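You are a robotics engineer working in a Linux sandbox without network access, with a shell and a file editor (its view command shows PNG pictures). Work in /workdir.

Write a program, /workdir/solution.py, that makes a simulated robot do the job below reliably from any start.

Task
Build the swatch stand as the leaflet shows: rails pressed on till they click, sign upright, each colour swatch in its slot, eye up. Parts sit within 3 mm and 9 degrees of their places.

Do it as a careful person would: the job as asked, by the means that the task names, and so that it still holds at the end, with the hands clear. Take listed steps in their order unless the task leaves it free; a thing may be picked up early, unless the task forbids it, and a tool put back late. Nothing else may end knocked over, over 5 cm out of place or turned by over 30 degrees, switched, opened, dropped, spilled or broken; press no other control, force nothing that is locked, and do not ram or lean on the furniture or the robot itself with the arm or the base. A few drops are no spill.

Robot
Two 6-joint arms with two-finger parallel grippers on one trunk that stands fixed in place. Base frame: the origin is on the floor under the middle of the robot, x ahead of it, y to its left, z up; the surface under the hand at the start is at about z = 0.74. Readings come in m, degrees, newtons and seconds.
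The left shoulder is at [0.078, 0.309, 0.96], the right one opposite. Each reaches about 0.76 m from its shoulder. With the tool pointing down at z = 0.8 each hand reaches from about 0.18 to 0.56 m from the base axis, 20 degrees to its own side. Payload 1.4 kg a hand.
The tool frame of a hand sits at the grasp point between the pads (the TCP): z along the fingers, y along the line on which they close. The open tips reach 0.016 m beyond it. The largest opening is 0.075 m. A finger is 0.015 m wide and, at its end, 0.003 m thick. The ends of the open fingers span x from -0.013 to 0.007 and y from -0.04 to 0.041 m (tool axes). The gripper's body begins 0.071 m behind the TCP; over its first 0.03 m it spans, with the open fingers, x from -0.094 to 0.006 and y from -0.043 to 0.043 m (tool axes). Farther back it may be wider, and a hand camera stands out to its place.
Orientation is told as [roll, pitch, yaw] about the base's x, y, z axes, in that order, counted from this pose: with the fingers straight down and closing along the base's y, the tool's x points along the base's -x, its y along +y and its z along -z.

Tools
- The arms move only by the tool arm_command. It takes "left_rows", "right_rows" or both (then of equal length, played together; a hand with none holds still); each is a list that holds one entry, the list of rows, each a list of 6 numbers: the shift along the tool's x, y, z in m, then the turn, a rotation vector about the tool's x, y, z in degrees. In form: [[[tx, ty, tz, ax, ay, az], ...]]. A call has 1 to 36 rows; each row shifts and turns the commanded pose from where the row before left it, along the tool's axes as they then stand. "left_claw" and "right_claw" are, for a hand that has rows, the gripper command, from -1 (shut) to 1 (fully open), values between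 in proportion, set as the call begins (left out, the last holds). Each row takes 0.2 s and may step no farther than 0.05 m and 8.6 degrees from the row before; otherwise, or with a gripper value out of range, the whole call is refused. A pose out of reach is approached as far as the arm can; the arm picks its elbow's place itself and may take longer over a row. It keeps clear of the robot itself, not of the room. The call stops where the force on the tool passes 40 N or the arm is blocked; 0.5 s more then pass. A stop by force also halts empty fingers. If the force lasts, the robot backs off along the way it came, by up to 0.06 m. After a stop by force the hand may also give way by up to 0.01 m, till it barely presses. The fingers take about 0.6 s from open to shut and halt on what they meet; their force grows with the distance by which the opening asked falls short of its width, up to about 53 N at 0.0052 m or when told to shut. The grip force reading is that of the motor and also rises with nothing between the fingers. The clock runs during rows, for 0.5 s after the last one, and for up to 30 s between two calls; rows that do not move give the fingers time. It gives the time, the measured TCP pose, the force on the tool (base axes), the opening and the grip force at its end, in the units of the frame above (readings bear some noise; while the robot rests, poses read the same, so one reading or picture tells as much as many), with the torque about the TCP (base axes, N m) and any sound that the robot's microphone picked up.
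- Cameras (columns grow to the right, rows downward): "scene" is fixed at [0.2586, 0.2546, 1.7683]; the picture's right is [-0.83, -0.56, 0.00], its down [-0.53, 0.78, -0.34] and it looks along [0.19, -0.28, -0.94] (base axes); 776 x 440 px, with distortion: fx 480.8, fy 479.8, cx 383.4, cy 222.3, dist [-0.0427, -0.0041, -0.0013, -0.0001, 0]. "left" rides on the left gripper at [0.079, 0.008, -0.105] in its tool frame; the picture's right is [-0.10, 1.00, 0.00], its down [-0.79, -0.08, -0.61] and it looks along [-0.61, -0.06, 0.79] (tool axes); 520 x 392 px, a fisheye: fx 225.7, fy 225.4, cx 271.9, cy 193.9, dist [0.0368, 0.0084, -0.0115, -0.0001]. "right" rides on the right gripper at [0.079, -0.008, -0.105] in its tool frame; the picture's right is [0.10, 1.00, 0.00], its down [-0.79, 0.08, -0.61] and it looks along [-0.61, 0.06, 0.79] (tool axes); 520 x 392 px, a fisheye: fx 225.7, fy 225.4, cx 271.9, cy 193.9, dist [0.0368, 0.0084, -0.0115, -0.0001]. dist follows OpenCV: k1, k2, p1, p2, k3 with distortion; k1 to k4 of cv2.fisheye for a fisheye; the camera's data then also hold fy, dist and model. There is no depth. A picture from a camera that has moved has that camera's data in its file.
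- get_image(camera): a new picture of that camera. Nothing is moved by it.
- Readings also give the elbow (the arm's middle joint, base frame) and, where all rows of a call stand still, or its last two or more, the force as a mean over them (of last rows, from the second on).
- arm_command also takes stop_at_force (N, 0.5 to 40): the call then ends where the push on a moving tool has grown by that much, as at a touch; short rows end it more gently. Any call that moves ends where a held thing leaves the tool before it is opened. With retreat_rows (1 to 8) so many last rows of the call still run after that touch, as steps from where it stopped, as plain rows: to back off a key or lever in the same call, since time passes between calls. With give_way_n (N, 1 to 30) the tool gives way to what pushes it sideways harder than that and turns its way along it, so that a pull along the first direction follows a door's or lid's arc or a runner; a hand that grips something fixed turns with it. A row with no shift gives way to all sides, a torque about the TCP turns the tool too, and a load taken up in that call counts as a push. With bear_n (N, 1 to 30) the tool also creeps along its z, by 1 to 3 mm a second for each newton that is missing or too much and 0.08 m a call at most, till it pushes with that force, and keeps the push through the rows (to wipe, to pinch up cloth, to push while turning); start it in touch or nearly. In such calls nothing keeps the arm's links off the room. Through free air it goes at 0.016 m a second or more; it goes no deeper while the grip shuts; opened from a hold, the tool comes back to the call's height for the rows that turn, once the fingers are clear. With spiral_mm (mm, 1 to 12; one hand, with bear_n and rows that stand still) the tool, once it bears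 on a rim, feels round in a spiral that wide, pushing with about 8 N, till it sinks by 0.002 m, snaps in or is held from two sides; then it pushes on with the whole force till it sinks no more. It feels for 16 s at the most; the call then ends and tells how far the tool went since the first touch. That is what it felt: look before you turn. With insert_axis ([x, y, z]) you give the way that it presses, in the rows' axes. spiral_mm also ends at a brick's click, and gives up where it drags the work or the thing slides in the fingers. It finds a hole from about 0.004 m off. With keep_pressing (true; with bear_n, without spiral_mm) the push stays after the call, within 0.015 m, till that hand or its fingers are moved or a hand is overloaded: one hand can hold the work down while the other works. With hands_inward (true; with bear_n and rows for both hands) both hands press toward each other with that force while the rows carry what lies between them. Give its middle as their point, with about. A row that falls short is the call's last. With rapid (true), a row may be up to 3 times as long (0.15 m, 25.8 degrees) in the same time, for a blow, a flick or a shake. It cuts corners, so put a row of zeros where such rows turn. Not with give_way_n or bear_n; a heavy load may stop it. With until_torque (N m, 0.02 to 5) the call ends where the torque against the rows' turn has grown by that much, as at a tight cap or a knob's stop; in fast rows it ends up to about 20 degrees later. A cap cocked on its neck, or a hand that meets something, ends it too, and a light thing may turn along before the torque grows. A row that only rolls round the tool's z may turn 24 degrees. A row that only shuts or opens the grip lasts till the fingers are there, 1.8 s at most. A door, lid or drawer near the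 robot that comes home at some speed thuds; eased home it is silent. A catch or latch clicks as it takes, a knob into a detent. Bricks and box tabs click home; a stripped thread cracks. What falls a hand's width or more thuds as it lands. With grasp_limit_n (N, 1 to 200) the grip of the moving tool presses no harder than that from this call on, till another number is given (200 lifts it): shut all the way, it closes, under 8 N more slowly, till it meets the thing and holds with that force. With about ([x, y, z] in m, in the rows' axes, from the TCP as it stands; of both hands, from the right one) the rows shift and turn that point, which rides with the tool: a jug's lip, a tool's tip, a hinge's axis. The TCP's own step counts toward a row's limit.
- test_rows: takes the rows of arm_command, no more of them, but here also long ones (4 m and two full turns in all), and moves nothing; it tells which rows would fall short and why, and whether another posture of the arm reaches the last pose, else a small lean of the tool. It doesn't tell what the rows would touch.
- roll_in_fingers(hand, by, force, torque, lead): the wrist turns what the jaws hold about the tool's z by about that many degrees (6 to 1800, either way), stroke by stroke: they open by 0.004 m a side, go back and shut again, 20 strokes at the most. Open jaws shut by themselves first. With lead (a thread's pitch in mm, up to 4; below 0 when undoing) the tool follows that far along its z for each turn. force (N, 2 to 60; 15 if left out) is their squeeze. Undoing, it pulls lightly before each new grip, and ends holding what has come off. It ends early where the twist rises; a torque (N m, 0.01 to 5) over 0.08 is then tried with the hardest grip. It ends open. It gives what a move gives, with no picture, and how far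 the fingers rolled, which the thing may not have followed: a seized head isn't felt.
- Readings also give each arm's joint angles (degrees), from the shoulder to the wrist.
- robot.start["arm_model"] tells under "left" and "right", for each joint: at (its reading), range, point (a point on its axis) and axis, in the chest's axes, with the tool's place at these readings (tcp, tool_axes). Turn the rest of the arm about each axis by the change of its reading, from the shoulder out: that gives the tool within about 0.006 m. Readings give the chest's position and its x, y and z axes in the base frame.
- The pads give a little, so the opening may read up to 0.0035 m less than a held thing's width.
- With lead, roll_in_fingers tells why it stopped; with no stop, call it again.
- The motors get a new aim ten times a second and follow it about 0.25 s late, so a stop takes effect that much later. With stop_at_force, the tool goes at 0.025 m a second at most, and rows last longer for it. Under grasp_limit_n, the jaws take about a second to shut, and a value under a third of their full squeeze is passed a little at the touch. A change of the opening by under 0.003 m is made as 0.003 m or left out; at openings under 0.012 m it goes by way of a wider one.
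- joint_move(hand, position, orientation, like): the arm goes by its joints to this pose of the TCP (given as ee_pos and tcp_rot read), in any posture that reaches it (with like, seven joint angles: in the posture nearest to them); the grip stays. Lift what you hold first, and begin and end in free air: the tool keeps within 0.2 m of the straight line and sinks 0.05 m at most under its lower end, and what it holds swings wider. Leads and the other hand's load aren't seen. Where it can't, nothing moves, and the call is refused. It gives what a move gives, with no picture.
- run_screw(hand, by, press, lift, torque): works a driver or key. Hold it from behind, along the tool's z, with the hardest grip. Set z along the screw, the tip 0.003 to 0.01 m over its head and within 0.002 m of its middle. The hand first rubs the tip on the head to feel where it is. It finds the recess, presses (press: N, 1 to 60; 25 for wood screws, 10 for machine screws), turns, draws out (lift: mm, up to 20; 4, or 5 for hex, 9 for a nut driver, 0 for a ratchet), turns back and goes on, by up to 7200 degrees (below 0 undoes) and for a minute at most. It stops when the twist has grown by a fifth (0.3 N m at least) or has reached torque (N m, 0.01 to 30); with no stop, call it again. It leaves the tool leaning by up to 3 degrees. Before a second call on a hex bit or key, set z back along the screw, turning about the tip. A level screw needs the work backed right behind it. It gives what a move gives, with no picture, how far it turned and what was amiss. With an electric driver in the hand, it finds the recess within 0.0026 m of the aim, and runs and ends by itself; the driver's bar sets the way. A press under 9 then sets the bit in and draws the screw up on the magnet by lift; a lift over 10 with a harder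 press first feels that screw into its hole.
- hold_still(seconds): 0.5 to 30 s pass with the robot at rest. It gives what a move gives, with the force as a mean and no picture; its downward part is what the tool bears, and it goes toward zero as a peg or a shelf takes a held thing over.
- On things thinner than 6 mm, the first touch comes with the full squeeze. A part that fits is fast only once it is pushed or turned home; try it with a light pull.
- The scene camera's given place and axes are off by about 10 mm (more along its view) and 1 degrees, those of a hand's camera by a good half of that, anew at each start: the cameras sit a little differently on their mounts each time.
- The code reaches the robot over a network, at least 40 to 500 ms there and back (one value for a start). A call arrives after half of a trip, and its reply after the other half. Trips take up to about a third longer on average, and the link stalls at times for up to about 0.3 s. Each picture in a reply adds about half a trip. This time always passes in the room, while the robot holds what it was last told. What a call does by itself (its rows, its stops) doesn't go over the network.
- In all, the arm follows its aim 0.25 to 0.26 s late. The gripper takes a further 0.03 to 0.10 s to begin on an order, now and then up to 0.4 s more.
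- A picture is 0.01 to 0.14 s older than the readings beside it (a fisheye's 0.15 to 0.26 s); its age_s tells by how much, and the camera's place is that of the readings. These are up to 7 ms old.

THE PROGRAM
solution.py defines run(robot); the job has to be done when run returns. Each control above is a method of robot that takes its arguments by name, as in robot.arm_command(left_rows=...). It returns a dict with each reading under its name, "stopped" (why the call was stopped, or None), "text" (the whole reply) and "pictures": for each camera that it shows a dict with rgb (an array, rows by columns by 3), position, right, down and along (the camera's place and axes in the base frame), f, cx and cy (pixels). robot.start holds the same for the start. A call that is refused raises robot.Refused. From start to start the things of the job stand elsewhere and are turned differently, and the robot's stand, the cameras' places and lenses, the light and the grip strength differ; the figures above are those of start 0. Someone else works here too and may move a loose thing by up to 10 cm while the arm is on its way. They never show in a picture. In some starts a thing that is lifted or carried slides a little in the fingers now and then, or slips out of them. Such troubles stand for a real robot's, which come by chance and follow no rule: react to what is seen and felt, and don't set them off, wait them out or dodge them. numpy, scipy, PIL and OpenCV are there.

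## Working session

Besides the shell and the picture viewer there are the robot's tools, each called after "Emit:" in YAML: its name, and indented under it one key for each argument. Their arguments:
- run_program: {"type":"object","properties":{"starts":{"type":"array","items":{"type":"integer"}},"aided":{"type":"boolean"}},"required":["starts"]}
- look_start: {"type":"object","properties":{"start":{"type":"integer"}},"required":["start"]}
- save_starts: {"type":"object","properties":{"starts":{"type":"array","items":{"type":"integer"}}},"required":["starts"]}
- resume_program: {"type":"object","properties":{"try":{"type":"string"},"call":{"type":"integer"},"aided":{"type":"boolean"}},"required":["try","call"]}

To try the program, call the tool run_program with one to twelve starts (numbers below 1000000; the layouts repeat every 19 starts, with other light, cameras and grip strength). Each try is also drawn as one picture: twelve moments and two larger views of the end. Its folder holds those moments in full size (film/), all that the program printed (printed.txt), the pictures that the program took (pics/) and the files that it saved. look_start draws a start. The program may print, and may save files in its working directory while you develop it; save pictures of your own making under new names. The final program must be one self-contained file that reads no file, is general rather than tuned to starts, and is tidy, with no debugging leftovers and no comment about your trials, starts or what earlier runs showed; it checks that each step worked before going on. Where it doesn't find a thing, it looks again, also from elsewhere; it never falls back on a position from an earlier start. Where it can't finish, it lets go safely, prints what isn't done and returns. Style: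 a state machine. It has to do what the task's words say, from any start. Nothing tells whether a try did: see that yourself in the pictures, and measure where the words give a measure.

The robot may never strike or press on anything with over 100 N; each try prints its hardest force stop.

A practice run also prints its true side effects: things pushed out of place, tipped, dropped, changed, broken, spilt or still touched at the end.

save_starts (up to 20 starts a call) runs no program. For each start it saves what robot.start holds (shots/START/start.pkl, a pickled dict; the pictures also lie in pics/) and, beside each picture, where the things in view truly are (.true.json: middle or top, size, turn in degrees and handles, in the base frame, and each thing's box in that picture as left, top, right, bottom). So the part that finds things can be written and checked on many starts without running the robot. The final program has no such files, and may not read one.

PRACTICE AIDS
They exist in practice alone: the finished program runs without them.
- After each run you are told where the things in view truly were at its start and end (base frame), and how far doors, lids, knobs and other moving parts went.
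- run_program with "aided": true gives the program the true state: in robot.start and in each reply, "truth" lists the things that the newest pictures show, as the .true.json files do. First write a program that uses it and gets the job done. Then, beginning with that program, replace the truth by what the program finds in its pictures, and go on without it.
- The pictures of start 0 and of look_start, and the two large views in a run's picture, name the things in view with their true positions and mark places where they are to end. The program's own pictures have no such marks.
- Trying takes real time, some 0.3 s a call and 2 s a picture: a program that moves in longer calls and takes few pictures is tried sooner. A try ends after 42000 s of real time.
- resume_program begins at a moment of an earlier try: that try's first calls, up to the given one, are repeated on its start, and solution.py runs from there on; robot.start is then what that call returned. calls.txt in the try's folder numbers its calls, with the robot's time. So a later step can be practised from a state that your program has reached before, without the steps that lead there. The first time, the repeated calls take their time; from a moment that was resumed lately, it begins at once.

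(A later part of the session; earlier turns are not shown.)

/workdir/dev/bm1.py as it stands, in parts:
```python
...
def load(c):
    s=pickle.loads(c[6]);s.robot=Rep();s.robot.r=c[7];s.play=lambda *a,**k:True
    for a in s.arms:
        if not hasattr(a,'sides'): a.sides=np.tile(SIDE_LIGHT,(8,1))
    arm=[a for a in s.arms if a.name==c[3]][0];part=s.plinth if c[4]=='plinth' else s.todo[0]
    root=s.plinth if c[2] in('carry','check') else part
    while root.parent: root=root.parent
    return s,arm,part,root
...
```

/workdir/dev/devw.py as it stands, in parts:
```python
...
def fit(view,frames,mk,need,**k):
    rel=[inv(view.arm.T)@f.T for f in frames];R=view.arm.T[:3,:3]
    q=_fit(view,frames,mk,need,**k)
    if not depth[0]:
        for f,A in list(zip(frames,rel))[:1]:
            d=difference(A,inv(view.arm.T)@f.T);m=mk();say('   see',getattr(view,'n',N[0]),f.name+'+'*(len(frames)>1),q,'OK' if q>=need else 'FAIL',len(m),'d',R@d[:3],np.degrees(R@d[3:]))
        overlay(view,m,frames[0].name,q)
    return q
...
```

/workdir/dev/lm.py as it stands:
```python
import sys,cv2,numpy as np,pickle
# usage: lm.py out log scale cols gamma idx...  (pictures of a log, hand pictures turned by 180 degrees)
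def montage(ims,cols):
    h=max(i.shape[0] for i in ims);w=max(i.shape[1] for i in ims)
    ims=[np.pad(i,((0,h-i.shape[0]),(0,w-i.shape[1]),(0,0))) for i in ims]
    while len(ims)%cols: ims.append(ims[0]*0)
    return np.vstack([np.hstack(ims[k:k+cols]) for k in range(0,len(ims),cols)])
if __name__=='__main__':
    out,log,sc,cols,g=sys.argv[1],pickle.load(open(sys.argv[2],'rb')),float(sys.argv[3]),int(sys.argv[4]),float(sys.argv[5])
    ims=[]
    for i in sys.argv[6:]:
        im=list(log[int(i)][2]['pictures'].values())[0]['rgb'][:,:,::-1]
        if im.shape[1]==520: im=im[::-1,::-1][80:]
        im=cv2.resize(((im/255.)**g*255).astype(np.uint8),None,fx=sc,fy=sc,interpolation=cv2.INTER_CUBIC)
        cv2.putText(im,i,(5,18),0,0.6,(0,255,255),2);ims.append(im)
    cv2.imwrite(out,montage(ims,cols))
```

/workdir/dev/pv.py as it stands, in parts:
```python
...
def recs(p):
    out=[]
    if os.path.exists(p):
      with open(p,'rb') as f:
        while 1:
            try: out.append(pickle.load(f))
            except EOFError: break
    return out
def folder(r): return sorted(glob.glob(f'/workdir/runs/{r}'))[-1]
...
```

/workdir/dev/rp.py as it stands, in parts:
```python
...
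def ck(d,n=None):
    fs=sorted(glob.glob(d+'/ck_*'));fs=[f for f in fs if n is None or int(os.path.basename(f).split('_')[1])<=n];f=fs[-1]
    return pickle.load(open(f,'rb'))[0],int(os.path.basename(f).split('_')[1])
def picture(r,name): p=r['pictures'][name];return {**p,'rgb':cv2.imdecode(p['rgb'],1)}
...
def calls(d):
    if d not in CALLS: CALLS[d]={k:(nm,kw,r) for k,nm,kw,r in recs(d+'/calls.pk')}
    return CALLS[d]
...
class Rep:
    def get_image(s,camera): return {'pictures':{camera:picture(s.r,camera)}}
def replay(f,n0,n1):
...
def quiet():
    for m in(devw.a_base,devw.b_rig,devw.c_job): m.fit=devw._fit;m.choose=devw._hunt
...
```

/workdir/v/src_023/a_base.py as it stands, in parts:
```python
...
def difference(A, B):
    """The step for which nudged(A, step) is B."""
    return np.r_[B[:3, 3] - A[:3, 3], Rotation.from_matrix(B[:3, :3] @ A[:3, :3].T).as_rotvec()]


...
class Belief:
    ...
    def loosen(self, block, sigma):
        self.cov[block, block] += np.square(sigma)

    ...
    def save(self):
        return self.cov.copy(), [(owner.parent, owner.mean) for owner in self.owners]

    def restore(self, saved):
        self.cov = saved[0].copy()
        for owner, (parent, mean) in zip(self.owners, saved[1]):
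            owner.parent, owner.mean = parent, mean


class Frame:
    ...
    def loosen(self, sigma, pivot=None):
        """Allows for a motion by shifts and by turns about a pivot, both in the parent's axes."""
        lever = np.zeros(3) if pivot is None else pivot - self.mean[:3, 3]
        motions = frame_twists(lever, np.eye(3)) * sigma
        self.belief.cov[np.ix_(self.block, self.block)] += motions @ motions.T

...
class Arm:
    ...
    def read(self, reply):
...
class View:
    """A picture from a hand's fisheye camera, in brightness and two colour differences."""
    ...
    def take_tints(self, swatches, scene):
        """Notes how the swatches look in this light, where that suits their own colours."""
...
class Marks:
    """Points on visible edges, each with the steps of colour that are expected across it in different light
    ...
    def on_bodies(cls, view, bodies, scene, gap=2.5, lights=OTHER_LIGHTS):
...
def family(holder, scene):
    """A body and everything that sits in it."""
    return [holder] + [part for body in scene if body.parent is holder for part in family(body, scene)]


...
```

```bash
cd /workdir; awk '/^== 516 pick/,/^== 600/' runs/023_start213/say.txt | cut -c1-200 | grep -v "tray" | head -120
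```

```text
== 516 pick t 959.9 cpu 121.88
  # grasp sign 3.15 right 20.0 [  0.   16.  180.   20.   -3.    7.2]
   517 r to [ 553.1 -207.5  929.9] err [ 0.2  2.4 -0. ] [-0.1 -0.1  0.3] F [-3. -0. -1.] op 19.8
   see 518 sign 0.78 OK 106 d [-0.6  0.5 -0.8] [ 0.1 -0.1 -0. ]
   519 r to [ 566.1 -205.9  894.9] err [ 0.8  1.4 -2. ] [ 0.3  0.2 -0.2] F [-3.  1. -0.] op 19.8
   see 520 sign 0.79 OK 117 d [-0.3  0.2 -0.6] [ 0.1  0.1 -0.1]
   521 r to [ 567.6 -205.9  869.8] err [-2.4 -0.8 -2.5] [-0.1  0.6 -0.3] F [ 1. -0.  0.] op 19.8
   see 522 sign 0.61 OK 133 d [-0.4  0.2 -0.6] [0.1 0.1 0. ]
   523 r to [ 567.8 -206.   869.8] err [-2.7 -0.8 -2. ] [-0.1  0.5 -0.2] F [ 0. -0. -0.] op 19.8
   524 r to [ 567.8 -206.   869.8] err [2.6 0.1 4. ] [ 0.1 -0.7  0.3] F [1. 1. 1.] op 19.8
   525 r play  [ 565.6 -206.5  873.5] F [6.4, 0.7, 3.7] op 3.2  
   526 r to [ 565.6 -206.5  891.5] err [ 0.1 -0.5 -1.9] [ 0.   0.2 -0.1] F [-15.  -1.  -3.] op 3.0
   527 r to [ 545.9 -210.1  938.5] err [ 1.  -0.2  0.7] [-0.1  0.  -0.1] F [14.  2.  3.] op 3.0
== 527 next_part t 976.4 cpu 122.75
== 527 carry t 976.4 cpu 122.75
   528 r to [328.3 -29.5 953. ] err [-1.9 -0.8 -1.9] [-0.   0.1  0.4] F [1. 1. 0.] op 3.0
   529 l to [353.2 125.5 864.4] err [-1.2 -0.7 -0.1] [-0.  -0.2 -0.1] F [1. 0. 1.] op 0.0
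   see 530 plinth+ 0.69 OK 1198 d [-0.1  0.1 -0.1] [-0.   0.1  0.1]
   see 530 plinth+ 0.69 OK 1188 d [-0.1  0.1 -0.1] [-0.1  0.   0.1]
   see 530 sign 0.74 OK 177 d [-1.  -0.  -0.2] [ 0.   0.2 -0.1]
   see 531 plinth+ 0.61 OK 858 d [-0.9 -0.4  0.1] [-0.   0.1  0.1]
   see 531 plinth+ 0.61 OK 857 d [-1.  -0.4  0.2] [0.  0.  0.1]
   see 531 sign 0.86 OK 116 d [-0.2 -0.2  0. ] [-0.1 -0.1 -0.2]
   532 r to [329.  -29.5 912.8] err [-1.2 -1.3 -1.9] [0.  0.1 0. ] F [0. 1. 0.] op 3.0
   see 533 plinth+ 0.7 OK 1160 d [-0.1 -0.2  0. ] [-0.  0. -0.]
   see 533 plinth+ 0.7 OK 1155 d [-0.1 -0.2  0. ] [-0.  0. -0.]
   see 533 sign 0.86 OK 150 d [-0.1 -0.4 -0.5] [-0.1 -0.1  0.3]
   see 534 plinth+ 0.59 OK 949 d [-0.7 -0.9 -0.4] [-0.1  0.1  0.2]
   see 534 plinth+ 0.59 OK 950 d [-0.7 -0.9 -0.1] [-0.   0.   0.3]
   see 534 sign 0.87 OK 126 d [-0.1 -0.   0. ] [-0.  0. -0.]
== 534 insert t 993.9 cpu 132.79
   535 r to [329.2 -29.6 902. ] err [-0.8 -1.3 -1.9] [-0.3  0.2 -0. ] F [-1. -1. -0.] op 3.0
   see 536 plinth+ 0.6 OK 970 d [-0.1 -0.1  0.3] [0.  0.  0.1]
   see 536 plinth+ 0.61 OK 968 d [-0.1 -0.1  0.3] [0.  0.  0.1]
   see 536 sign 0.85 OK 123 d [-0.  0.  0.] [-0.  0.  0.]
  # off [ 1.2  1.9 15.9  0.3 -0.2 -0.1]
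   537 r to [329.2 -29.7 901.9] err [0.5 0.  0.1] [-0.   0.1 -0.1] F [ 0.  0. -1.] op 3.0
   538 r to [329.1 -29.7 883.9] err [ 4.9  0.6 11.4] [ 0.2 -1.3  0.2] F [0. 1. 6.] op 3.0
  # in [-7.7 -0.8 11.5 -0.2  1.3  0.2]
== 538 feel t 1009.1 cpu 137.48
   539 r to [329.2 -29.7 895.4] err [ 4.1  0.3 -0.1] [-0.1 -1.1 -0.3] F [2. 2. 3.] op 3.0
  # felt (0, 0) [-6.6  0.1 11.4  0.2  1.1 -0.3]
   540 r to [329.2 -31.7 895.3] err [ 3.   2.2 -0.3] [ 0.5 -1.2 -0. ] F [1. 2. 3.] op 3.0
  # felt (0, 2) [-5.7 -1.1 11.2 -0.4  1.2 -0. ]
   541 r to [329.1 -27.7 895.1] err [ 3.  -0.8 -0.1] [-0.4 -1.  -0.1] F [1. 1. 2.] op 3.0
  # felt (0, -2) [-5.2 -0.2 11.1  0.4  1.  -0.1]
   542 r to [326.6 -28.8 895. ] err [3.2 0.4 0.1] [-0.4 -0.8 -0. ] F [2. 2. 3.] op 3.0
  # felt (2.5, -1) [-2.5 -0.4 11.3  0.4  0.8 -0. ]
   543 r to [326.7 -31.3 895.2] err [ 1.9  2.  -0.4] [ 0.1 -0.6  0. ] F [1. 2. 3.] op 3.0
  # felt (2.5, 1.5) [-0.8 -0.6 11.  -0.1  0.6  0. ]
   544 r to [331.7 -30.7 894.9] err [1.2 1.7 0.6] [-0.  -0.3  0. ] F [2. 2. 2.] op 3.0
  # felt (-2.5, 1) [-4.4 -0.6 11.6  0.   0.3  0. ]
   545 r to [331.6 -28.2 895.5] err [ 1.5 -0.6 -0.8] [-0.5 -0.5 -0.1] F [2. 1. 3.] op 3.0
  # felt (-2.5, -1.5) [-5.1  0.3 10.8  0.5  0.5 -0.1]
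   546 r to [329.1 -25.7 894.7] err [ 2.8 -1.5 -0.3] [-0.8 -0.7 -0.2] F [3. 2. 2.] op 3.0
  # felt (0, -4) [-4.3 -0.6 10.6  0.8  0.7 -0.2]
   547 r to [333.5 -29.  894.4] err [1.3 1.4 0.4] [-0.2 -0.4 -0. ] F [3. 2. 4.] op 3.0
  # felt (0, 4) [-6.5 -1.5 11.   0.2  0.4 -0. ]
  # TROUBLE the sign does not go in
== 547 back_off t 1052.2 cpu 137.74
   548 l to [330. 340. 930.] err [ 0.1  1.7 -1.1] [0.2 0.2 0.1] F [ 2. -0.  0.] op 0.0
   549 r to [334.7 -27.7 944.9] err [0.8 0.4 0.3] [-0.  -0.1 -0.1] F [ 0. -1. -2.] op 3.0
   550 r to [ 330. -340.  990.] err [0.6 0.4 2.8] [-0.3 -0.7  0.2] F [1. 1. 1.] op 3.0
== 550 search t 1061.4 cpu 137.83
== 550 draw_plinth t 1061.4 cpu 137.83
  # room 23.52 10.41 0.96
== 550 next_part t 1061.4 cpu 138.12
== 550 carry t 1061.4 cpu 138.12
   551 r to [329.4 -29.6 952.9] err [ 0.4  2.6 -1.2] [-0.1  0.6 -0. ] F [-0. -1. -0.] op 3.0
   552 l to [354.5 128.4 865.1] err [-0.5 -1.9  0.1] [-0.2 -0.2 -0.1] F [-0.  0.  0.] op 0.0
   see 553 plinth+ 0.68 OK 1167 d [-0.1 -0.  -0.3] [-0.   0.   0.1]
   see 553 plinth+ 0.69 OK 1166 d [-0.1 -0.  -0.3] [-0.   0.   0.1]
   see 553 sign 0.77 OK 200 d [ 4.  -0.4 -0.3] [-0.1 -1.7  0.1]
   see 554 plinth+ 0.61 OK 920 d [ 0.9 -0.9 -0.1] [-0.2 -0.2  0.1]
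   see 554 plinth+ 0.61 OK 920 d [ 0.9 -0.9  0.1] [-0.1 -0.1  0.2]
   see 554 sign 0.85 OK 140 d [-0.1  0.   0. ] [ 0.  0. -0.]
   555 r to [329.5 -29.7 913. ] err [0.1 0.2 0.1] [ 0.   0.  -0.2] F [-0. -0. -0.] op 3.0
   see 556 plinth+ 0.69 OK 1158 d [-0.1  0.   0. ] [-0.  0.  0.]
   see 556 plinth+ 0.68 OK 1158 d [-0.1  0.   0. ] [-0.  0.  0.]
   see 556 sign 0.85 OK 158 d [ 0.8 -0.4 -0.1] [-0.1 -0.2  0.3]
   see 557 plinth+ 0.6 OK 954 d [-0.1 -0.5 -0.1] [-0.1 -0.   0.2]
   see 557 plinth+ 0.6 OK 968 d [-0.1 -0.5 -0. ] [-0.  -0.   0.2]
   see 557 sign 0.84 OK 125 d [-0.1  0.2  0. ] [ 0.1  0.  -0.1]
== 557 insert t 1075.7 cpu 147.83
   558 r to [329.3 -29.7 902. ] err [-0.8 -1.4  0.9] [ 0.1 -0.2 -0.1] F [-0.  0.  1.] op 3.0
   see 559 plinth+ 0.61 OK 989 d [ 0.1 -0.1  0.2] [-0.  -0.   0.1]
   see 559 plinth+ 0.61 OK 999 d [ 0.1 -0.1  0.3] [ 0.  -0.   0.1]
   see 559 sign 0.84 OK 136 d [-0.1 -0.   0. ] [-0.  0.  0.]
  # off [ 0.6  1.2 18.7 -0.   0.2 -0.2]
   560 r to [329.4 -29.8 901.9] err [-0.7 -1.3 -1. ] [-0.1  0.3  0.2] F [-2. -1. -0.] op 3.0
   561 r to [329.4 -29.8 901.9] err [ 0.5 -0.4  0. ] [-0.3  0.   0. ] F [-2. -2. -1.] op 3.0
   562 r to [329.3 -29.8 883.9] err [ 3.2  0.2 11.6] [ 0.1 -1.2  0. ] F [0. 1. 6.] op 3.0
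  # in [-5.9 -0.3 11.7 -0.1  1.2  0. ]
== 562 feel t 1092.2 cpu 152.76
   563 r to [329.3 -29.8 895.6] err [ 2.2  0.1 -0.5] [ 0.2 -1.1  0. ] F [-0.  0.  3.] op 3.0
  # felt (0, 0) [-4.8 -0.5 11.3 -0.2  1.1  0. ]
   564 r to [329.4 -31.8 895.2] err [ 3.4  2.2 -0.3] [ 0.4 -1.3  0. ] F [3. 2. 3.] op 3.0
  # felt (0, 2) [-6.5 -0.9 11.1 -0.3  1.3  0. ]
   565 r to [329.3 -27.8 895. ] err [ 4.2 -0.7 -0.3] [-0.2 -1.2 -0.2] F [2. 1. 3.] op 3.0
  # felt (0, -2) [-7.  -0.6 10.9  0.2  1.2 -0.2]
   566 r to [336.3 -29.1 894.7] err [1.6 0.5 0.4] [-0.  -0.9  0.1] F [1. 2. 3.] op 3.0
  # felt (2.5, -1) [-10.7  -1.   11.3   0.    0.9   0.1]
   567 r to [326.8 -31.3 895.3] err [ 2.7  1.3 -0.7] [ 0.1 -1.2  0. ] F [3. 2. 3.] op 3.0
  # felt (2.5, 1.5) [-2.9  0.2 10.6 -0.   1.2  0. ]
   568 r to [332.2 -29.9 894.6] err [ 2.   1.1 -0.1] [ 0.1 -1.1  0. ] F [1. 1. 3.] op 3.0
  # felt (-2.5, 1) [-7.5 -1.  10.6 -0.1  1.1  0. ]
   569 r to [336.8 -28.6 894.4] err [0.5 0.6 0.3] [-0.1 -0.8  0.2] F [2. 2. 4.] op 3.0
  # felt (-2.5, -1.5) [-9.9 -1.3 10.9  0.1  0.8  0.2]
   570 r to [329.2 -25.8 894.8] err [ 2.4 -2.4 -0.6] [-0.4 -1.  -0.1] F [2. 2. 4.] op 3.0
  # felt (0, -4) [-4.5 -0.6 10.4  0.4  1.  -0.1]
   571 r to [333.8 -29.1 894.3] err [ 1.3  0.2 -0.4] [-0.1 -1.   0.1] F [-0. -0.  3.] op 3.0
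  # felt (0, 4) [-8.2 -0.5 10.   0.1  1.   0.1]
  # TROUBLE the sign does not go in
== 571 back_off t 1135.3 cpu 153.04
   572 l to [330. 340. 930.] err [-1.   0.5  1.5] [0.  0.1 0.1] F [ 1.  0. -0.] op 0.0
   573 r to [335.1 -29.  943.7] err [-0.4 -1.1 -1.2] [ 0.1 -0.3 -0.1] F [ 0. -0. -1.] op 3.0
   574 r to [ 330. -340.  990.] err [ 0.6  0.3 -1.5] [-0.1 -0.3  0.2] F [2. 0. 1.] op 3.0
== 574 search t 1144.5 cpu 153.13
== 574 draw_plinth t 1144.5 cpu 153.13
  # room 23.52 10.49 0.97
```

```bash
cd /workdir; awk '/^== 573 pick/,/^== 640/' runs/023_start206/say.txt | cut -c1-170 | grep -v "tray" | sed -n '8,110p'
```

```text
   see 579 sign 0.32 FAIL 157 d [0. 0. 0.] [0. 0. 0.]
   580 r play  [ 557.2 -264.   867.3] F [5.1, 0.1, 1.4] op 3.2  
   581 r to [ 557.2 -264.   885.3] err [-0.2 -0.2 -4.2] [-0.   0.1  0.1] F [-8.  0. -4.] op 3.2
   582 r to [ 541.3 -265.1  932.3] err [ 1.5 -0.  -2.7] [-0.   0.2  0.2] F [16.  0.  3.] op 3.2
== 582 next_part t 1148.2 cpu 144.85
== 582 carry t 1148.2 cpu 144.85
   583 r to [347.3 -87.5 948.2] err [-2.4 -2.9 -6.4] [-0.1  0.2  0.4] F [ 2.  1. -0.] op 3.2
   584 l to [372.2  65.3 860.5] err [-5.3 -3.9  3.2] [-0.8 -0.3 -0.1] F [-1.  0.  0.] op 0.0
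   see 585 plinth+ 0.71 OK 1164 d [0.6 0.2 0.4] [-0.1 -0.   0. ]
   see 585 plinth+ 0.71 OK 1161 d [0.6 0.2 0.4] [-0.1  0.   0. ]
   see 585 sign 0.69 OK 168 d [-1.9 -2.  -1.1] [-0.3 -0.1  0.5]
   see 585 sign 0.69 OK 168 d [-2.  -2.1 -1.1] [-0.3 -0.   0.5]
   see 585 sign 0.69 OK 168 d [-2.  -2.2 -1.1] [-0.4 -0.   0.6]
   see 586 plinth+ 0.62 OK 884 d [-0.3 -1.7 -0.7] [-0.2  0.  -0.1]
   see 586 plinth+ 0.63 OK 885 d [-0.6 -1.8 -0.3] [-0.1  0.  -0.1]
   see 586 sign 0.95 OK 136 d [-0.1 -0.2  0.1] [-0.5 -0.  -0.2]
   587 r to [349.3 -87.3 908.8] err [-1.7 -2.5 -0.4] [ 0.3 -0.  -0.2] F [ 1. -0.  0.] op 3.2
   see 588 plinth+ 0.74 OK 1164 d [-0.   0.1  0. ] [-0.  0. -0.]
   see 588 sign 0.83 OK 167 d [ 0.6 -1.5  0.1] [-0.3 -0.2  0.3]
   see 589 plinth+ 0.55 OK 877 d [-0.2 -0.7 -0.3] [-0.1  0.   0. ]
   see 589 plinth+ 0.55 OK 874 d [-0.3 -0.7 -0.2] [-0.1 -0.   0. ]
   see 589 sign 0.71 OK 153 d [-0.   0.1  0. ] [ 0.1  0.1 -0. ]
== 589 insert t 1162.9 cpu 151.2
   590 r to [349.3 -87.1 897.8] err [-2.  -1.1 -1.1] [ 0.2  0.1 -0.2] F [0. 0. 1.] op 3.2
   see 591 plinth+ 0.55 OK 957 d [-0.4  0.6  0.3] [0.1 0.  0. ]
   see 591 plinth+ 0.55 OK 948 d [-0.4  0.6  0.2] [ 0. -0.  0.]
   see 591 sign 0.73 OK 152 d [-0.1 -0.   0. ] [-0.  0. -0.]
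  # off [ 2.   1.3 16.7 -0.1 -0.1 -0.3]
   592 r to [349.3 -87.  897.7] err [-1.4  0.  -2.6] [-0.4  0.4  0.3] F [-1. -1. -1.] op 3.2
   593 r to [349.3 -87.  897.7] err [0.5 1.5 0.1] [ 0.1 -0.1 -0.2] F [ 0.  0. -2.] op 3.2
   594 r to [349.2 -87.  879.7] err [ 1.1  2.3 14.5] [ 0.4 -0.4 -0.2] F [-0.  2.  5.] op 3.2
  # in [-2.  -3.2 14.6 -0.4  0.4 -0.2]
== 594 feel t 1179.3 cpu 156.4
   595 r play  [348.4 -87.  894.8] F [-0.1, -1.0, 0.0] op 3.2  ['right hand out of reach, approached as far as the arm can: row 6 (row 6: the arm would meet the other arm
   595 r to [349.2 -87.  893.7] err [-0.9 -0.   1.1] [-0.2  0.7  1.7] F [-0. -1.  0.] op 3.2
  # felt (0, 0) [ 2.4  0.5 15.1  0.2 -0.7  1.7]
   596 r to [349.3 -89.  893.7] err [-1.4  1.2 -1.2] [0.3 0.5 0.9] F [ 3.  3. -1.] op 3.2
  # felt (0, 2) [ 2.5  0.  12.8 -0.3 -0.5  0.9]
   597 r play  [349.1 -86.6 892.6] F [-1.3, -1.9, -0.6] op 3.2  ['right hand out of reach, approached as far as the arm can: row 6 (row 6: the arm would meet the other ar
   597 r to [349.2 -85.  892.6] err [-0.1 -1.6  0. ] [0.4 0.7 1. ] F [-1. -2. -1.] op 3.2
  # felt (0, -2) [ 1.6 -1.2 12.8 -0.4 -0.7  1. ]
   598 r to [346.7 -86.  892.6] err [ 0.2 -5.3  2. ] [-0.6 -0.2  2.3] F [2. 2. 0.] op 3.2
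  # felt (2.5, -1) [ 1.9  5.6 14.8  0.6  0.2  2.3]
   599 r to [346.7 -88.5 893.7] err [-1.3 -4.9  1.7] [-0.6  0.4  2.6] F [2. 2. 0.] op 3.2
  # felt (2.5, 1.5) [ 4.7  7.7 15.7  0.7 -0.4  2.6]
   600 r to [351.7 -88.  893.7] err [-1.4 -5.3  1.4] [-0.6  0.2  2.9] F [2. 0. 0.] op 3.2
  # felt (-2.5, 1) [-0.6  7.6 15.3  0.6 -0.2  2.9]
   601 r to [351.7 -85.5 893.7] err [ 1.1 -4.2  1. ] [-0.5  0.2  2.9] F [-0.  2.  0.] op 3.2
  # felt (-2.5, -1.5) [-3.3  3.7 15.   0.5 -0.2  2.9]
   602 r play  [352.5 -85.  894.7] F [0.6, -1.1, 0.4] op 3.2  ['right hand out of reach, approached as far as the arm can: row 6 (row 6: the arm would meet the other arm;
   602 r to [349.2 -83.  893.7] err [ 3.3 -2.   1. ] [ 0.3 -0.3  3.7] F [ 1. -1.  0.] op 3.2
  # felt (0, -4) [-4.  -2.8 15.  -0.3  0.3  3.7]
   603 r to [349.3 -91.  893.7] err [ 0.  -6.3  0.8] [-0.6  0.1  4.4] F [1. 0. 0.] op 3.2
  # felt (0, 4) [ 0.1 11.6 14.8  0.7 -0.1  4.4]
  # TROUBLE the sign does not go in
== 603 back_off t 1213.5 cpu 156.66
   604 l to [330. 340. 930.] err [ 0.8  3.5 -2.2] [0.6 0.7 0.1] F [ 1. -0. -1.] op 0.0
   605 r to [349.3 -97.3 944.6] err [6.8 0.6 8.8] [ 1.1 -2.6  4.4] F [ 1.  1. -1.] op 3.2
   606 r to [ 330. -340.  990.] err [19.9 -1.4  2.2] [ 0.5 -0.3  1. ] F [-0.  1. -1.] op 3.2
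== 606 search t 1222.5 cpu 156.74
== 606 draw_plinth t 1222.5 cpu 156.74
  # room 23.63 21.6 0.37
== 606 next_part t 1222.5 cpu 157.0
== 606 carry t 1222.5 cpu 157.0
   607 r to [349.5 -86.9 948.7] err [-3.7 -7.6  4.2] [ 0.1 -1.3  1.4] F [ 1. -1. -0.] op 3.2
   608 l to [374.1  61.5 871.2] err [-4.4 -3.   1.2] [-0.7 -0.2  0.1] F [-1.  2. -0.] op 0.0
   see 609 plinth+ 0.76 OK 1137 d [ 0.2 -0.2  0.2] [-0.1  0.   0.1]
   see 609 sign 0.71 OK 198 d [ 0.  -0.5 -0.6] [-0.1 -0.3  0.4]
   see 609 sign 0.71 OK 199 d [ 0.1 -0.5 -0.6] [-0.  -0.3  0.5]
   see 609 sign 0.71 OK 199 d [ 0.1 -0.5 -0.6] [ 0.  -0.3  0.6]
   see 610 plinth+ 0.6 OK 883 d [-0.2 -0.9 -0.4] [-0.2  0.   0.1]
   see 610 plinth+ 0.59 OK 884 d [-0.4 -1.  -0.1] [-0.1 -0.   0.1]
   see 610 sign 0.93 OK 133 d [-0.  0.  0.] [ 0.   0.1 -0. ]
   611 r to [349.5 -86.9 908.9] err [-1.3 -4.   0.6] [-0.4 -0.4  0.3] F [-0. -0.  0.] op 3.2
   see 612 plinth+ 0.75 OK 1160 d [-0.1  0.1  0. ] [-0.  0. -0.]
   see 612 sign 0.81 OK 199 d [ 0.4 -0.2  0.2] [-0.1 -0.1  0.3]
   see 613 plinth+ 0.55 OK 889 d [ 0.1 -0.4 -0.1] [-0.1 -0.   0. ]
   see 613 plinth+ 0.55 OK 897 d [ 0.  -0.4 -0. ] [-0. -0.  0.]
   see 613 sign 0.95 OK 136 d [-0.   0.2  0. ] [ 0.1  0.1 -0. ]
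== 613 insert t 1236.6 cpu 166.38
   614 r play  [347.8 -89.1 901.6] F [1.6, 0.9, 0.6] op 3.2  ['right hand out of reach, approached as far as the arm can: row 1 (row 1: the arm would meet the other arm; 
   614 r to [349.3 -86.9 897.8] err [-1.6 -2.2  3.7] [-0.4 -0.2  0. ] F [2. 1. 1.] op 3.2
   see 615 plinth+ 0.52 OK 923 d [-0.9  0.9  0.1] [0.1 0.1 0.1]
   see 615 plinth+ 0.52 OK 921 d [-0.8  0.9  0. ] [0.  0.1 0. ]
   see 615 sign 0.95 OK 135 d [-0. -0.  0.] [ 0.  0. -0.]
  # off [ 0.5  3.8 21.7  0.5  0.3 -0.1]
   616 r play  [348.1 -89.8 901.3] F [0.8, 0.0, -0.2] op 3.2  ['right hand out of reach, approached as far as the arm can: row 1 (row 1: the arm would meet the other arm;
   616 r to [349.3 -86.9 897.8] err [-1.2 -2.9  3.5] [-0.6 -0.2 -0.1] F [ 1.  0. -0.] op 3.2
   617 r play  [348.1 -89.8 901.3] F [-0.1, 0.0, 0.5] op 3.2  ['right hand out of reach, approached as far as the arm can: row 1 (row 1: the arm would meet the other arm;
   617 r to [349.3 -86.9 897.8] err [-1.2 -2.9  3.5] [-0.6 -0.2 -0.1] F [-0.  0.  0.] op 3.2
   618 r to [349.2 -86.9 879.8] err [-0.5 -1.8 14.5] [-0.2 -0.6 -0.1] F [1. 0. 8.] op 3.2
  # in [-0.7  2.2 14.5  0.2  0.6 -0.1]
== 618 feel t 1250.7 cpu 170.71
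   619 r play  [351.2 -92.7 894.9] F [-2.3, -0.8, 3.3] op 3.2  ['right hand out of reach, approached as far as the arm can: row 4 (row 4: the arm would meet the other arm
   619 r to [349.3 -86.9 893.8] err [ 2.  -5.8  1.1] [-0.6 -0.1  1.4] F [-2. -1.  3.] op 3.2
  # felt (0, 0) [-2.2  7.1 15.1  0.6  0.1  1.4]
   620 r play  [353.6 -93.5 894.7] F [4.3, 4.8, 2.6] op 3.2  ['right hand out of reach, approached as far as the arm can: row 4 (row 4: the arm would meet the other arm; 
   620 r to [349.3 -88.9 893.9] err [ 4.3 -4.6  0.8] [-0.4 -0.3  1.4] F [4. 5. 3.] op 3.2
  # felt (0, 2) [-5.   7.4 14.9  0.4  0.3  1.4]
   621 r play  [351.8 -90.6 894.3] F [-1.1, -1.4, 1.1] op 3.2  ['right hand out of reach, approached as far as the arm can: row 2 (row 2: the arm would meet the other arm
   621 r to [349.3 -84.9 893.8] err [ 2.5 -5.7  0.5] [-0.7 -0.4 -0.4] F [-1. -1.  1.] op 3.2
  # felt (0, -2) [-3.4  5.1 14.5  0.7  0.4 -0.4]
   622 r play  [349.6 -91.2 894.5] F [-2.2, -0.9, 2.0] op 3.2  ['right hand out of reach, approached as far as the arm can: row 4 (row 4: the arm would meet the other arm
```

```bash
cd /workdir; python3 dev/pv.py 023_start206 1.7 2 589 592 -613 -629
```

```text
(no output)
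```

View /workdir/v/a.png

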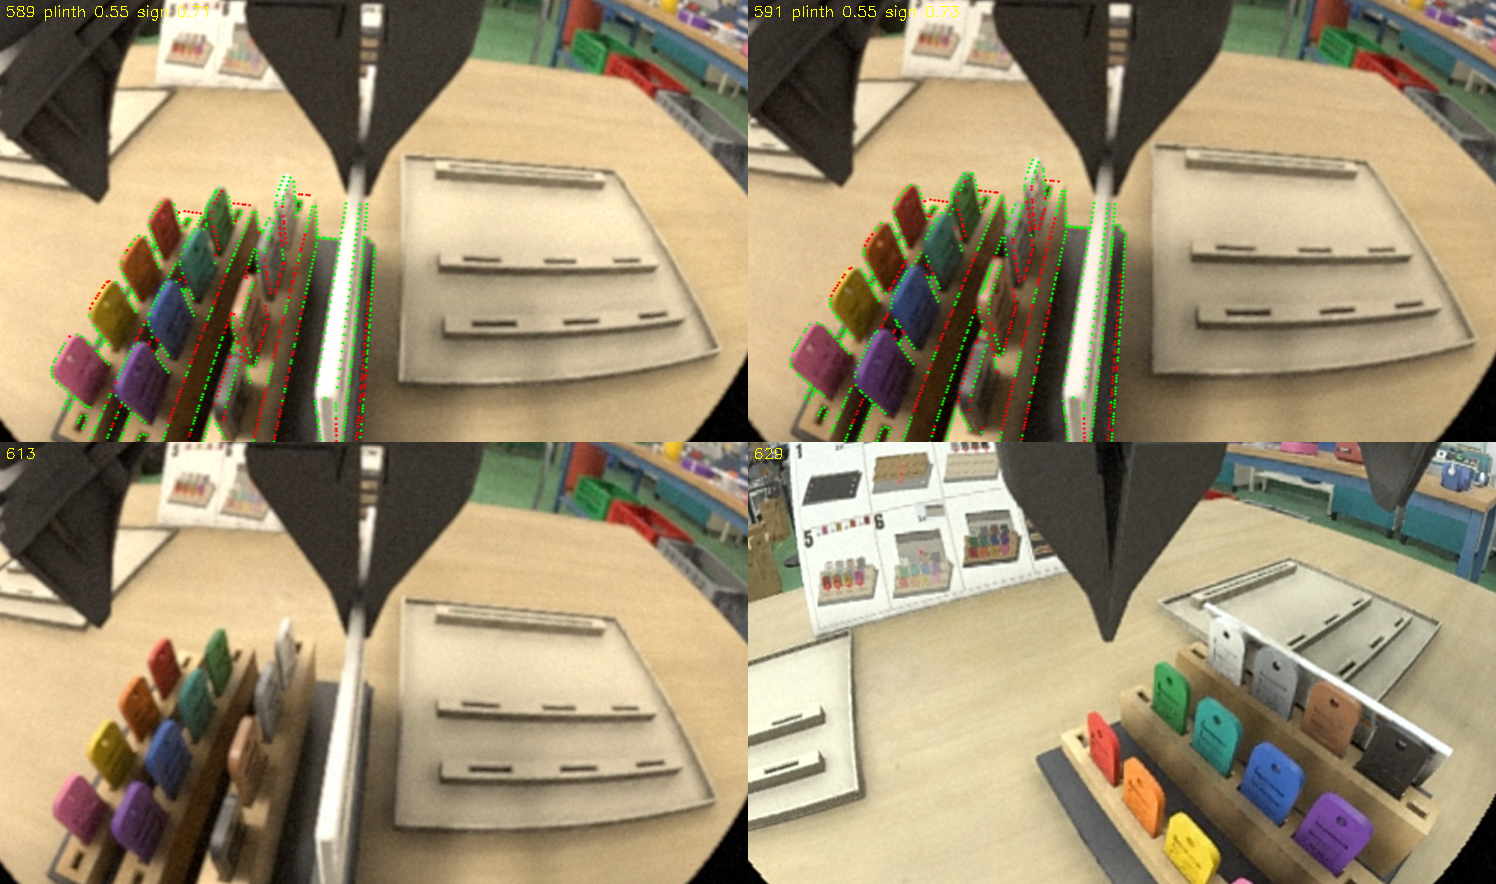

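```bash
cd /workdir/dev; python3 - <<'E'
from rp import *
C=calls(folder('023_start206'))
for k in (595,597,614):
    print(len(C[k][1]['right_rows'][0]),C[k][2]['time_s']-C[k-1][2].get('time_s',0),repr(C[k][2]['text'][:330]),C[k][2]['stopped'])
E
grep -l joint_move /workdir/runs/*/calls.txt | head; grep -h "out of reach" /workdir/runs/023_start206/say.txt | grep "joint 4" | cut -c1-250
```

```text
21 1.900000000000091 'time_s: 1181.2\nleft_ee_pos: [0.3533, 0.0655, 0.8581]\nleft_tcp_rot: [-0.6, -22.1, -26.2]\nleft_force: [-1.2, 0.3, 0.8]\nleft_moment: [0.0, 0.06, -0.04]\nleft_opening: 0.0\nleft_gripper_force: 37.5\nleft_joint angles: [39.1, 18.0, 0.0, 112.6, 27.8, 94.2, 12.0]\nleft_elbow: [0.1391, 0.236, 1.2111]\nright_ee_pos: [0.3386, -0.0939, 0.8968]\n' None
21 1.7999999999999545 'time_s: 1187.8\nleft_ee_pos: [0.3532, 0.0653, 0.8581]\nleft_tcp_rot: [-0.6, -22.1, -26.2]\nleft_force: [-0.6, 1.3, 1.0]\nleft_moment: [0.03, 0.04, 0.02]\nleft_opening: 0.0\nleft_gripper_force: 38.4\nleft_joint angles: [39.1, 18.0, 0.0, 112.6, 27.7, 94.2, 12.0]\nleft_elbow: [0.1391, 0.236, 1.2111]\nright_ee_pos: [0.3393, -0.0935, 0.8944]\n' None
4 1242.0 'time_s: 1242.0\nleft_ee_pos: [0.3558, 0.0629, 0.8671]\nleft_tcp_rot: [-0.5, -22.0, -26.0]\nleft_force: [-0.7, 0.9, 1.3]\nleft_moment: [0.01, 0.03, -0.02]\nleft_opening: 0.0\nleft_gripper_force: 38.1\nleft_joint angles: [39.2, 17.9, 0.0, 110.3, 30.2, 94.4, 12.3]\nleft_elbow: [0.138, 0.2359, 1.2109]\nright_ee_pos: [0.3376, -0.0954, 0.9035]' None
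   829 r play  [ 541.1 -321.8  906.6] F [3.4, 0.4, 1.6] op 75.0  ['right hand out of reach, approached as far as the arm can: row 18 (row 18: joint 4 at its end (1 is at the shoulder); short by 0.003 m and 2.0 degrees)']
   830 r play  [ 539.9 -323.   906.2] F [1.2, 1.0, 1.1] op 75.0  ['right hand out of reach, approached as far as the arm can: row 1 (row 1: joint 4 at its end (1 is at the shoulder); short by 0.015 m and 6.0 degrees)']
   831 r play  [ 537.7 -325.   909.1] F [-10.7, 0.6, -3.7] op 75.0  ['right hand out of reach, approached as far as the arm can: row 1 (row 1: joint 4 at its end (1 is at the shoulder); short by 0.009 m and 4.0 degrees)']
   832 r play  [ 535.6 -327.6  914.9] F [-4.7, 0.1, -2.6] op 75.0  ['right hand out of reach, approached as far as the arm can: row 1 (row 1: joint 4 at its end (1 is at the shoulder); short by 0.005 m and 3.0 degrees)']
```

```bash
cd /workdir; tail -3 runs/023_start208/say.txt; head -34 runs/023_start208/say.txt | cut -c1-150; cat shots/208/pics/*scene*.true.json | python3 -c "
import json,sys
d=json.load(sys.stdin)
for t in (d if isinstance(d,list) else d.get('things',d)): 
    if any(k in str(t.get('name')) for k in('tray','rail','plinth')): print({k:v for k,v in t.items() if k not in('box','handles')})"
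```

```text
left off [-2.9  0.3 -1.9 -5.1 -0.5  0.9] sag [ 0.   0.3  2.2  6.8  9.8 -1.6] fr [0.3 0.3 0.1 0.3 0.4 0.3] mount [  87.5   10.3 -101.3]
right off [-3.3  0.7 -0.5  1.7 -1.   2.5] sag [ 0.  -0.4  1.   0.7  5.5 -0.1] fr [0.1 0.3 0.2 0.2 0.2 0.2] mount [  80.3  -12.2 -111.3]
end 593 t 1217.0 cpu 213.81 plinth [363.6 -19.2 740.7] 177.81
== 0 calibrate t 0.0 cpu 0.47
   1 l to [310. 330. 900.] err [-0.1 -2.  -1.1] [-0.   0.1 -0. ] F [-1.  1.  1.] op 75.0
   2 l play  [309.9 328.  898.9] F [0.6, 0.1, 1.2] op 75.0  
   see 3 left 0.58 OK 128 d [0. 0. 0.] [0. 0. 0.]
   4 l play  [309.7 327.4 898.7] F [0.4, -0.1, 1.1] op 30.6  
   see 5 left 0.5 OK 128 d [0. 0. 0.] [0. 0. 0.]
   6 r to [ 310. -330.  900.] err [ 1.   1.1 -0.9] [ 0.5 -0.   0. ] F [-2.  1.  0.] op 75.0
   7 r play  [ 311.  -328.9  899.1] F [-2.1, 0.0, 0.3] op 75.0  
   see 8 right 0.54 OK 128 d [0. 0. 0.] [0. 0. 0.]
   9 r play  [ 312.  -328.6  898.9] F [-1.1, -0.3, 0.5] op 29.7  
   see 10 right 0.59 OK 128 d [0. 0. 0.] [0. 0. 0.]
== 10 find_trays t 9.8 cpu 0.82
   11 l to [430. 300. 970.] err [-2.   1.8  0.1] [0.1 0.4 0.1] F [-2. -0. -1.] op 75.0
   hunt 12 tray 1.27 [537.8 271.3 740. ] -5.26 up [ 0. -0.  1.]
  # ['grey ', 'blue ', 'purpl', 'yello', 'teal ', 'orang'] [[96.0, 95.0, 86.0], [49.0, 68.0, 118.0], [77.0, 53.0, 94.0], [155.0, 123.0, 22.0], [35.0, 
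   see 12 tray+ 0.88 OK 793 d [-0.1 -0.1  0.1] [0.1 0.  0. ]
   13 l to [494.5 285.  890.1] err [0.3 1.9 0.9] [ 0.3 -0.3  0.3] F [-2. -0. -0.] op 75.0
   see 14 tray+ 0.71 OK 513 d [-0.9 -1.1  3.8] [-0.4  0.7  0.3]
   15 l to [502.2 266.9 890.1] err [ 0.9 -1.5 -1. ] [-0.4  0.1 -0.4] F [-2.  1. -1.] op 75.0
   see 16 tray+ 0.8 OK 497 d [ 4.3 -0.5  1.2] [-0.6 -0.5 -0. ]
  # ['grey ', 'blue ', 'purpl', 'yello', 'teal ', 'orang'] [[97.0, 95.0, 87.0], [50.0, 67.0, 117.0], [77.0, 54.0, 94.0], [155.0, 122.0, 21.0], [38.0, 
   17 l to [330. 340. 930.] err [1.5 0.2 1.6] [ 0.1 -0.4  0.5] F [ 0.  0. -0.] op 75.0
   18 r to [ 430. -300.  970.] err [-0.3 -0.4  0.1] [-0.4  0.  -0.3] F [-2. -0.  0.] op 75.0
   hunt 19 tray 1.3 [ 514.9 -313.1  740. ] -2.81 up [-0.  0.  1.]
  # ['grey ', 'blue ', 'purpl', 'yello', 'teal ', 'orang', 'red s', 'brown', 'green', 'black', 'white', 'pink '] [[117.0, 44.0, 34.0], [98.0, 70.0, 49
   see 19 tray+ 0.9 OK 766 d [ 0.  -0.1 -0. ] [ 0.2 -0.   0. ]
   20 r to [ 470.  -302.2  890. ] err [-0.4  1.1  2.5] [-0.1 -0.2  0.1] F [-2. -1. -1.] op 75.0
   see 21 tray+ 0.78 OK 417 d [-3.2 -0.7 -0.7] [-0.2  0.4  0. ]
   22 r to [ 468.7 -322.1  890. ] err [-2.2 -2.  -4.5] [0.1 0.8 0.1] F [ 1.  0. -0.] op 75.0
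   see 23 tray+ 0.76 OK 558 d [ 2.6 -0.6  0.3] [-0.3 -0.4 -0. ]
  # ['grey ', 'blue ', 'purpl', 'yello', 'teal ', 'orang', 'red s', 'brown', 'green', 'black', 'white', 'pink '] [[143.0, 53.0, 41.0], [97.0, 70.0, 49
   24 r to [ 330. -340.  930.] err [-0.4 -0.8  1. ] [ 0.   0.2 -0. ] F [2. 1. 1.] op 75.0
== 24 find_parts t 49.3 cpu 7.22
  # sign [np.float64(0.167166970463655), np.float64(1.9696499109268188)]
{'name': 'swatch stand plinth', 'centre': [0.496, -0.018, 0.753], 'size': [0.21, 0.184, 0.027], 'yaw': -104.0, 'tilt': 0, 'foot_top_z': [0.74, 0.767]}
{'name': 'low rail', 'centre': [0.561, 0.283, 0.752], 'size': [0.198, 0.022, 0.016], 'yaw': -91.0, 'tilt': 0, 'foot_top_z': [0.744, 0.76]}
{'name': 'middle rail', 'centre': [0.546, -0.331, 0.755], 'size': [0.198, 0.022, 0.032], 'yaw': -88.0, 'tilt': 90, 'foot_top_z': [0.744, 0.766]}
```

```bash
cd /workdir/dev; cat > ar0.py <<'E'
from rp import *
quiet()
run=sys.argv[1];d=folder(run);C=calls(d);ref=int(sys.argv[2]);name=sys.argv[3]
s,n0=ck(d,ref);s.__class__=Job;arm=[a for a in s.arms if a.name==name][0];tray=s.trays[arm]
s0,_=ck(d,43)
print(np.degrees(arm.mean[:12]),tray.T[:3,3]);a0=[a for a in s0.arms if a.name==name][0];print(np.degrees(a0.mean[:12]),s0.trays[a0].T[:3,3],'\nsd',np.degrees(np.sqrt(np.diag(s0.belief.cov)[a0.block]))[:12])
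for w,w0 in zip(s.swatches,s0.swatches):
    if w0.parent is s0.trays[a0] and w.parent is not tray: w.put(tray,w0.mean,IN_TRAY)
fam=family(tray,s.swatches);last=None
for k in range(11,int(sys.argv[4])):
    nm,kw,r=C[k]
    if nm!='get_image': last=r;continue
    if kw['camera']!=name: continue
    st=s.belief.save();arm.read(last);arm.mean=np.r_[arm.mean[:12],np.zeros(6)]
    if np.linalg.norm((arm.T-tray.T)[:2,3])>170: continue
    s.belief.cov[:]=0;s.belief.loosen(arm.block[12:],np.radians([1,1,1,3,1,1]))
    T=arm.T;v=View(arm,picture(r,name),fam);v.take_tints(fam[1:],fam)
    q=fit(v,fam,lambda:Marks.on_bodies(v,fam,fam),0.1);e=difference(T,arm.T)
    print(k,round(q,2),arm.joints.round(),np.degrees(arm.mean[12:]).round(1),e[:3].round(1),last[name+'_force'],last[name+'_moment'])
    s.belief.restore(st)
E
OMP_NUM_THREADS=1 python3 ar0.py 023_start208 215 left 215
```

```text
[-2.85  0.09 -1.29 -5.2  -0.46  1.06  0.    0.48  0.89  6.17  7.25 -0.81] [552.65 254.48 739.53]
[-2.59 -1.5   0.83 -5.92 -0.48  1.22  0.    0.92  1.87  2.96  0.96 -0.03] [544.7  260.14 739.89] 
sd [0.2  0.5  0.59 0.33 0.21 0.29 0.   0.83 1.42 2.96 2.77 2.  ]
12 0.88 [ 0. 17. 86. 62.  0. -0.] [ 0.   0.1 -0.1 -0.3 -0.1  0.2] [ 1.6 -0.6 -0.4] [-2.5, -0.3, -1.3] [-0.02, -0.03, -0.01]
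14 0.71 [ 0. 40. 71. 71. 11. 73.] [ 0.1 -0.  -0.  -0.1 -0.7 -0.2] [ 0.5 -1.6  0.5] [-2.2, -0.4, -0.5] [-0.03, -0.02, -0.05]
16 0.75 [ -6.  42.  68.  72.  -8. -64.] [-0.3  0.2 -0.2  0.1  0.2  0.3] [ 0.1 -1.6 -0. ] [-2.3, 0.6, -0.7] [0.0, -0.03, 0.0]
45 0.79 [ -0.  71.  30.  86. -20. -92.] [ 0.1 -2.  -0.7 -2.1 -0.2  0.2] [16.  -0.5 21.4] [10.5, 0.8, 1.2] [0.01, 0.13, 0.04]
47 0.75 [ -0.  70.  31.  85. -20. -92.] [ 0.2 -0.1  1.8  0.6 -0.4  0.2] [-9.9  0.7 -6.6] [10.2, 0.8, 0.5] [0.04, 0.08, 0.0]
49 0.63 [  0.  80.  22.  87. -19. -92.] [-0.1 -2.2 -0.5 -0.7 -0.3  0.2] [11.8 -2.9 21.6] [10.0, -0.1, -4.0] [0.01, 0.15, 0.02]
51 0.5 [ -0.  79.  22.  86. -19. -92.] [-0.3  0.4  0.7  3.1 -0.2  0.3] [-17.6  -2.1  -5.5] [9.8, 0.5, -1.4] [-0.03, 0.13, 0.04]
54 0.37 [  0.  82.  19.  84. -19. -92.] [ 0.3  0.8  1.   5.3 -1.7 -0.3] [-29.1  -0.9  -9.8] [-0.7, 0.2, 5.2] [-0.02, -0.29, 0.01]
56 0.34 [  0.  82.  17.  83. -19. -92.] [-0.3  1.5  1.3  6.2  0.1 -0.7] [-36.1  -0.6 -18.3] [3.1, 0.1, 5.8] [-0.02, -0.11, 0.04]
60 0.83 [-2. 45. 61. 59.  0. -2.] [-0.1  0.6 -0.9  0.1 -0.5  0.1] [ 2.6 -2.6 -0.3] [-2.0, 0.8, -0.6] [0.02, 0.04, -0.01]
62 0.77 [-10.  60.  33.  87.  19.  64.] [-0.  -0.   1.1 -0.4 -0.1  0.1] [-2.1 -0.3 -4.4] [5.4, -0.8, 1.1] [0.0, 0.04, -0.05]
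65 0.67 [  6.  60.  33.  84. -18. -69.] [-0.3 -0.1  1.7 -0.3 -0.3  0.1] [-4.4 -4.3 -6.7] [-5.0, -0.2, -1.8] [0.01, -0.01, 0.01]
67 0.78 [  1.  56.  57.  68. -20. -92.] [-0.2  0.5  1.   0.8 -0.1  0.2] [-9.7 -2.1 -9. ] [-10.9, -0.5, -0.7] [0.03, 0.0, 0.04]
69 0.78 [  0.  63.  51.  65. -20. -91.] [-0.2  0.4 -1.   0.6 -0.1  0.2] [ 0.6 -2.5  0.5] [-2.4, 0.0, -0.7] [0.04, 0.05, 0.0]
72 0.78 [ -0.  65.  51.  64. -20. -90.] [-0.3  0.6 -1.3  0.8 -0.2  0.3] [ 0.6 -3.3  0.6] [-3.0, 0.2, 3.8] [0.03, 0.0, -0.03]
80 0.87 [-3. 35. 79. 52.  3.  5.] [-0.1  0.5 -0.7 -0.1 -0.3  0.1] [ 2.8 -2.4 -0.1] [-2.4, 0.3, -1.3] [0.04, 0.06, -0.06]
82 0.77 [-11.  58.  37.  87.  20.  73.] [ 0.  -0.   0.5 -0.3 -0.3  0.1] [-0.4 -0.7 -1.9] [6.6, -1.3, 1.5] [-0.02, 0.07, -0.04]
85 0.74 [  6.  47.  57.  71. -17. -62.] [ 0.3  0.3 -0.8  0.2 -0.4 -0.2] [2.2 1.  1.4] [2.3, -0.3, 0.3] [0.02, 0.03, 0.01]
87 0.79 [ -0.  69.  32.  85. -19. -91.] [-0.2 -0.9  0.6 -0.8 -0.1  0.2] [ 2.8 -2.3  5.1] [7.2, 0.2, 1.4] [0.03, 0.13, 0.01]
89 0.82 [ -0.  69.  41.  75. -19. -91.] [-0.2 -0.7  1.6 -0.4 -0.1  0.2] [-4.  -2.  -0.9] [-11.9, -0.2, 0.3] [0.01, 0.01, 0.04]
92 0.78 [ -0.  72.  41.  71. -19. -91.] [-0.3 -0.3  0.7  0.  -0.2  0.2] [-2.7 -3.1 -0.1] [0.8, -0.3, 0.4] [0.04, -0.02, -0.02]
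161 0.74 [ -0.  62.  44.  65. -20. -91.] [-0.3  0.1 -0.1  0.1 -0.1  0.1] [-0.6 -2.7 -0.6] [-2.0, -0.8, 1.3] [0.01, 0.04, 0.02]
163 0.76 [ -0.  68.  40.  63. -19. -92.] [-0.2 -0.6  1.1 -0.4 -0.2  0.2] [-2.1 -3.1 -0. ] [1.1, 0.4, -0.2] [0.0, 0.04, 0.01]
165 0.75 [ -0.  72.  37.  61. -19. -92.] [-0.3 -0.8  1.7 -0.4 -0.1  0.2] [-3.8 -3.3 -1.1] [1.9, 0.2, 0.7] [-0.02, 0.07, 0.02]
```

```bash
cd /workdir; python3 dev/pv.py 023_start208 1.1 3 -45 -47 -49 -51 -54 -56; cd dev; python3 - <<'E'
from rp import *
C=calls(folder('023_start208'))
s,_=ck(folder('023_start208'),43);a=s.arms[0]
for m in recs(folder('023_start208')+'/moves.pk'):
    if 43<m['n']<60: print(m['n'],'goal',m['goal'].round(1),'cmd',m['cmd'].round(1),'q',m['q'].round(1),'droop',m['droop'].round(1))
E
```

```text
44 goal [ -0.2  69.3  32.2  84.3 -19.5 -91.9] cmd [ -0.4  69.7  31.8  84.5 -19.7 -92.2] q [ -0.3  70.7  29.8  85.6 -19.8 -92. ] droop [-0.   0.1 -0.2 -0.1 -0.  -0.1]
48 goal [  0.   82.4  13.1  90.  -19.4 -92. ] cmd [  0.2  78.9  19.8  86.4 -19.  -92.2] q [  0.   80.4  21.8  86.9 -19.1 -92.1] droop [ 0.  -0.7  1.1 -0.8  0.2 -0. ]
52 goal [  0.1  83.2  12.8  90.1 -19.6 -92.1] cmd [  0.3  78.5  19.8  85.2 -19.8 -92.3] q [  0.2  76.2  23.   83.2 -19.7 -92.3] droop [ 0.  -1.2 -0.5 -0.7  0.  -0. ]
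53 goal [  0.1  85.8  12.7  87.4 -19.6 -92. ] cmd [  0.3  82.4  19.8  82.8 -19.7 -91.7] q [  0.3  81.8  18.7  84.2 -19.4 -91.6] droop [-0.   0.7 -1.7  0.7  0.1  0.1]
57 goal [  2.1  70.   30.6  82.6 -19.5 -93.7] cmd [  2.2  69.9  29.4  83.1 -19.7 -93.9] q [  1.7  67.4  30.2  78.4 -20.  -94. ] droop [-0.1  0.7 -1.7 -0.2 -0.  -0.1]
58 goal [ 11.1   2.4 113.   60.8  -1.   -9.1] cmd [ 11.4   4.2 112.1  61.8  -0.6  -9. ] q [ 11.2   4.3 113.8  61.9  -0.9  -9.2] droop [ 0.1  2.  -1.6  2.2  0.3  0.1]
59 goal [-1.8 44.1 62.9 58.8 -0.  -2.4] cmd [-2.  45.5 60.2 59.   0.3 -2.2] q [-1.8 44.9 60.7 59.4  0.1 -2.3] droop [ 0.   0.9 -2.   1.6  0.2  0.1]
```

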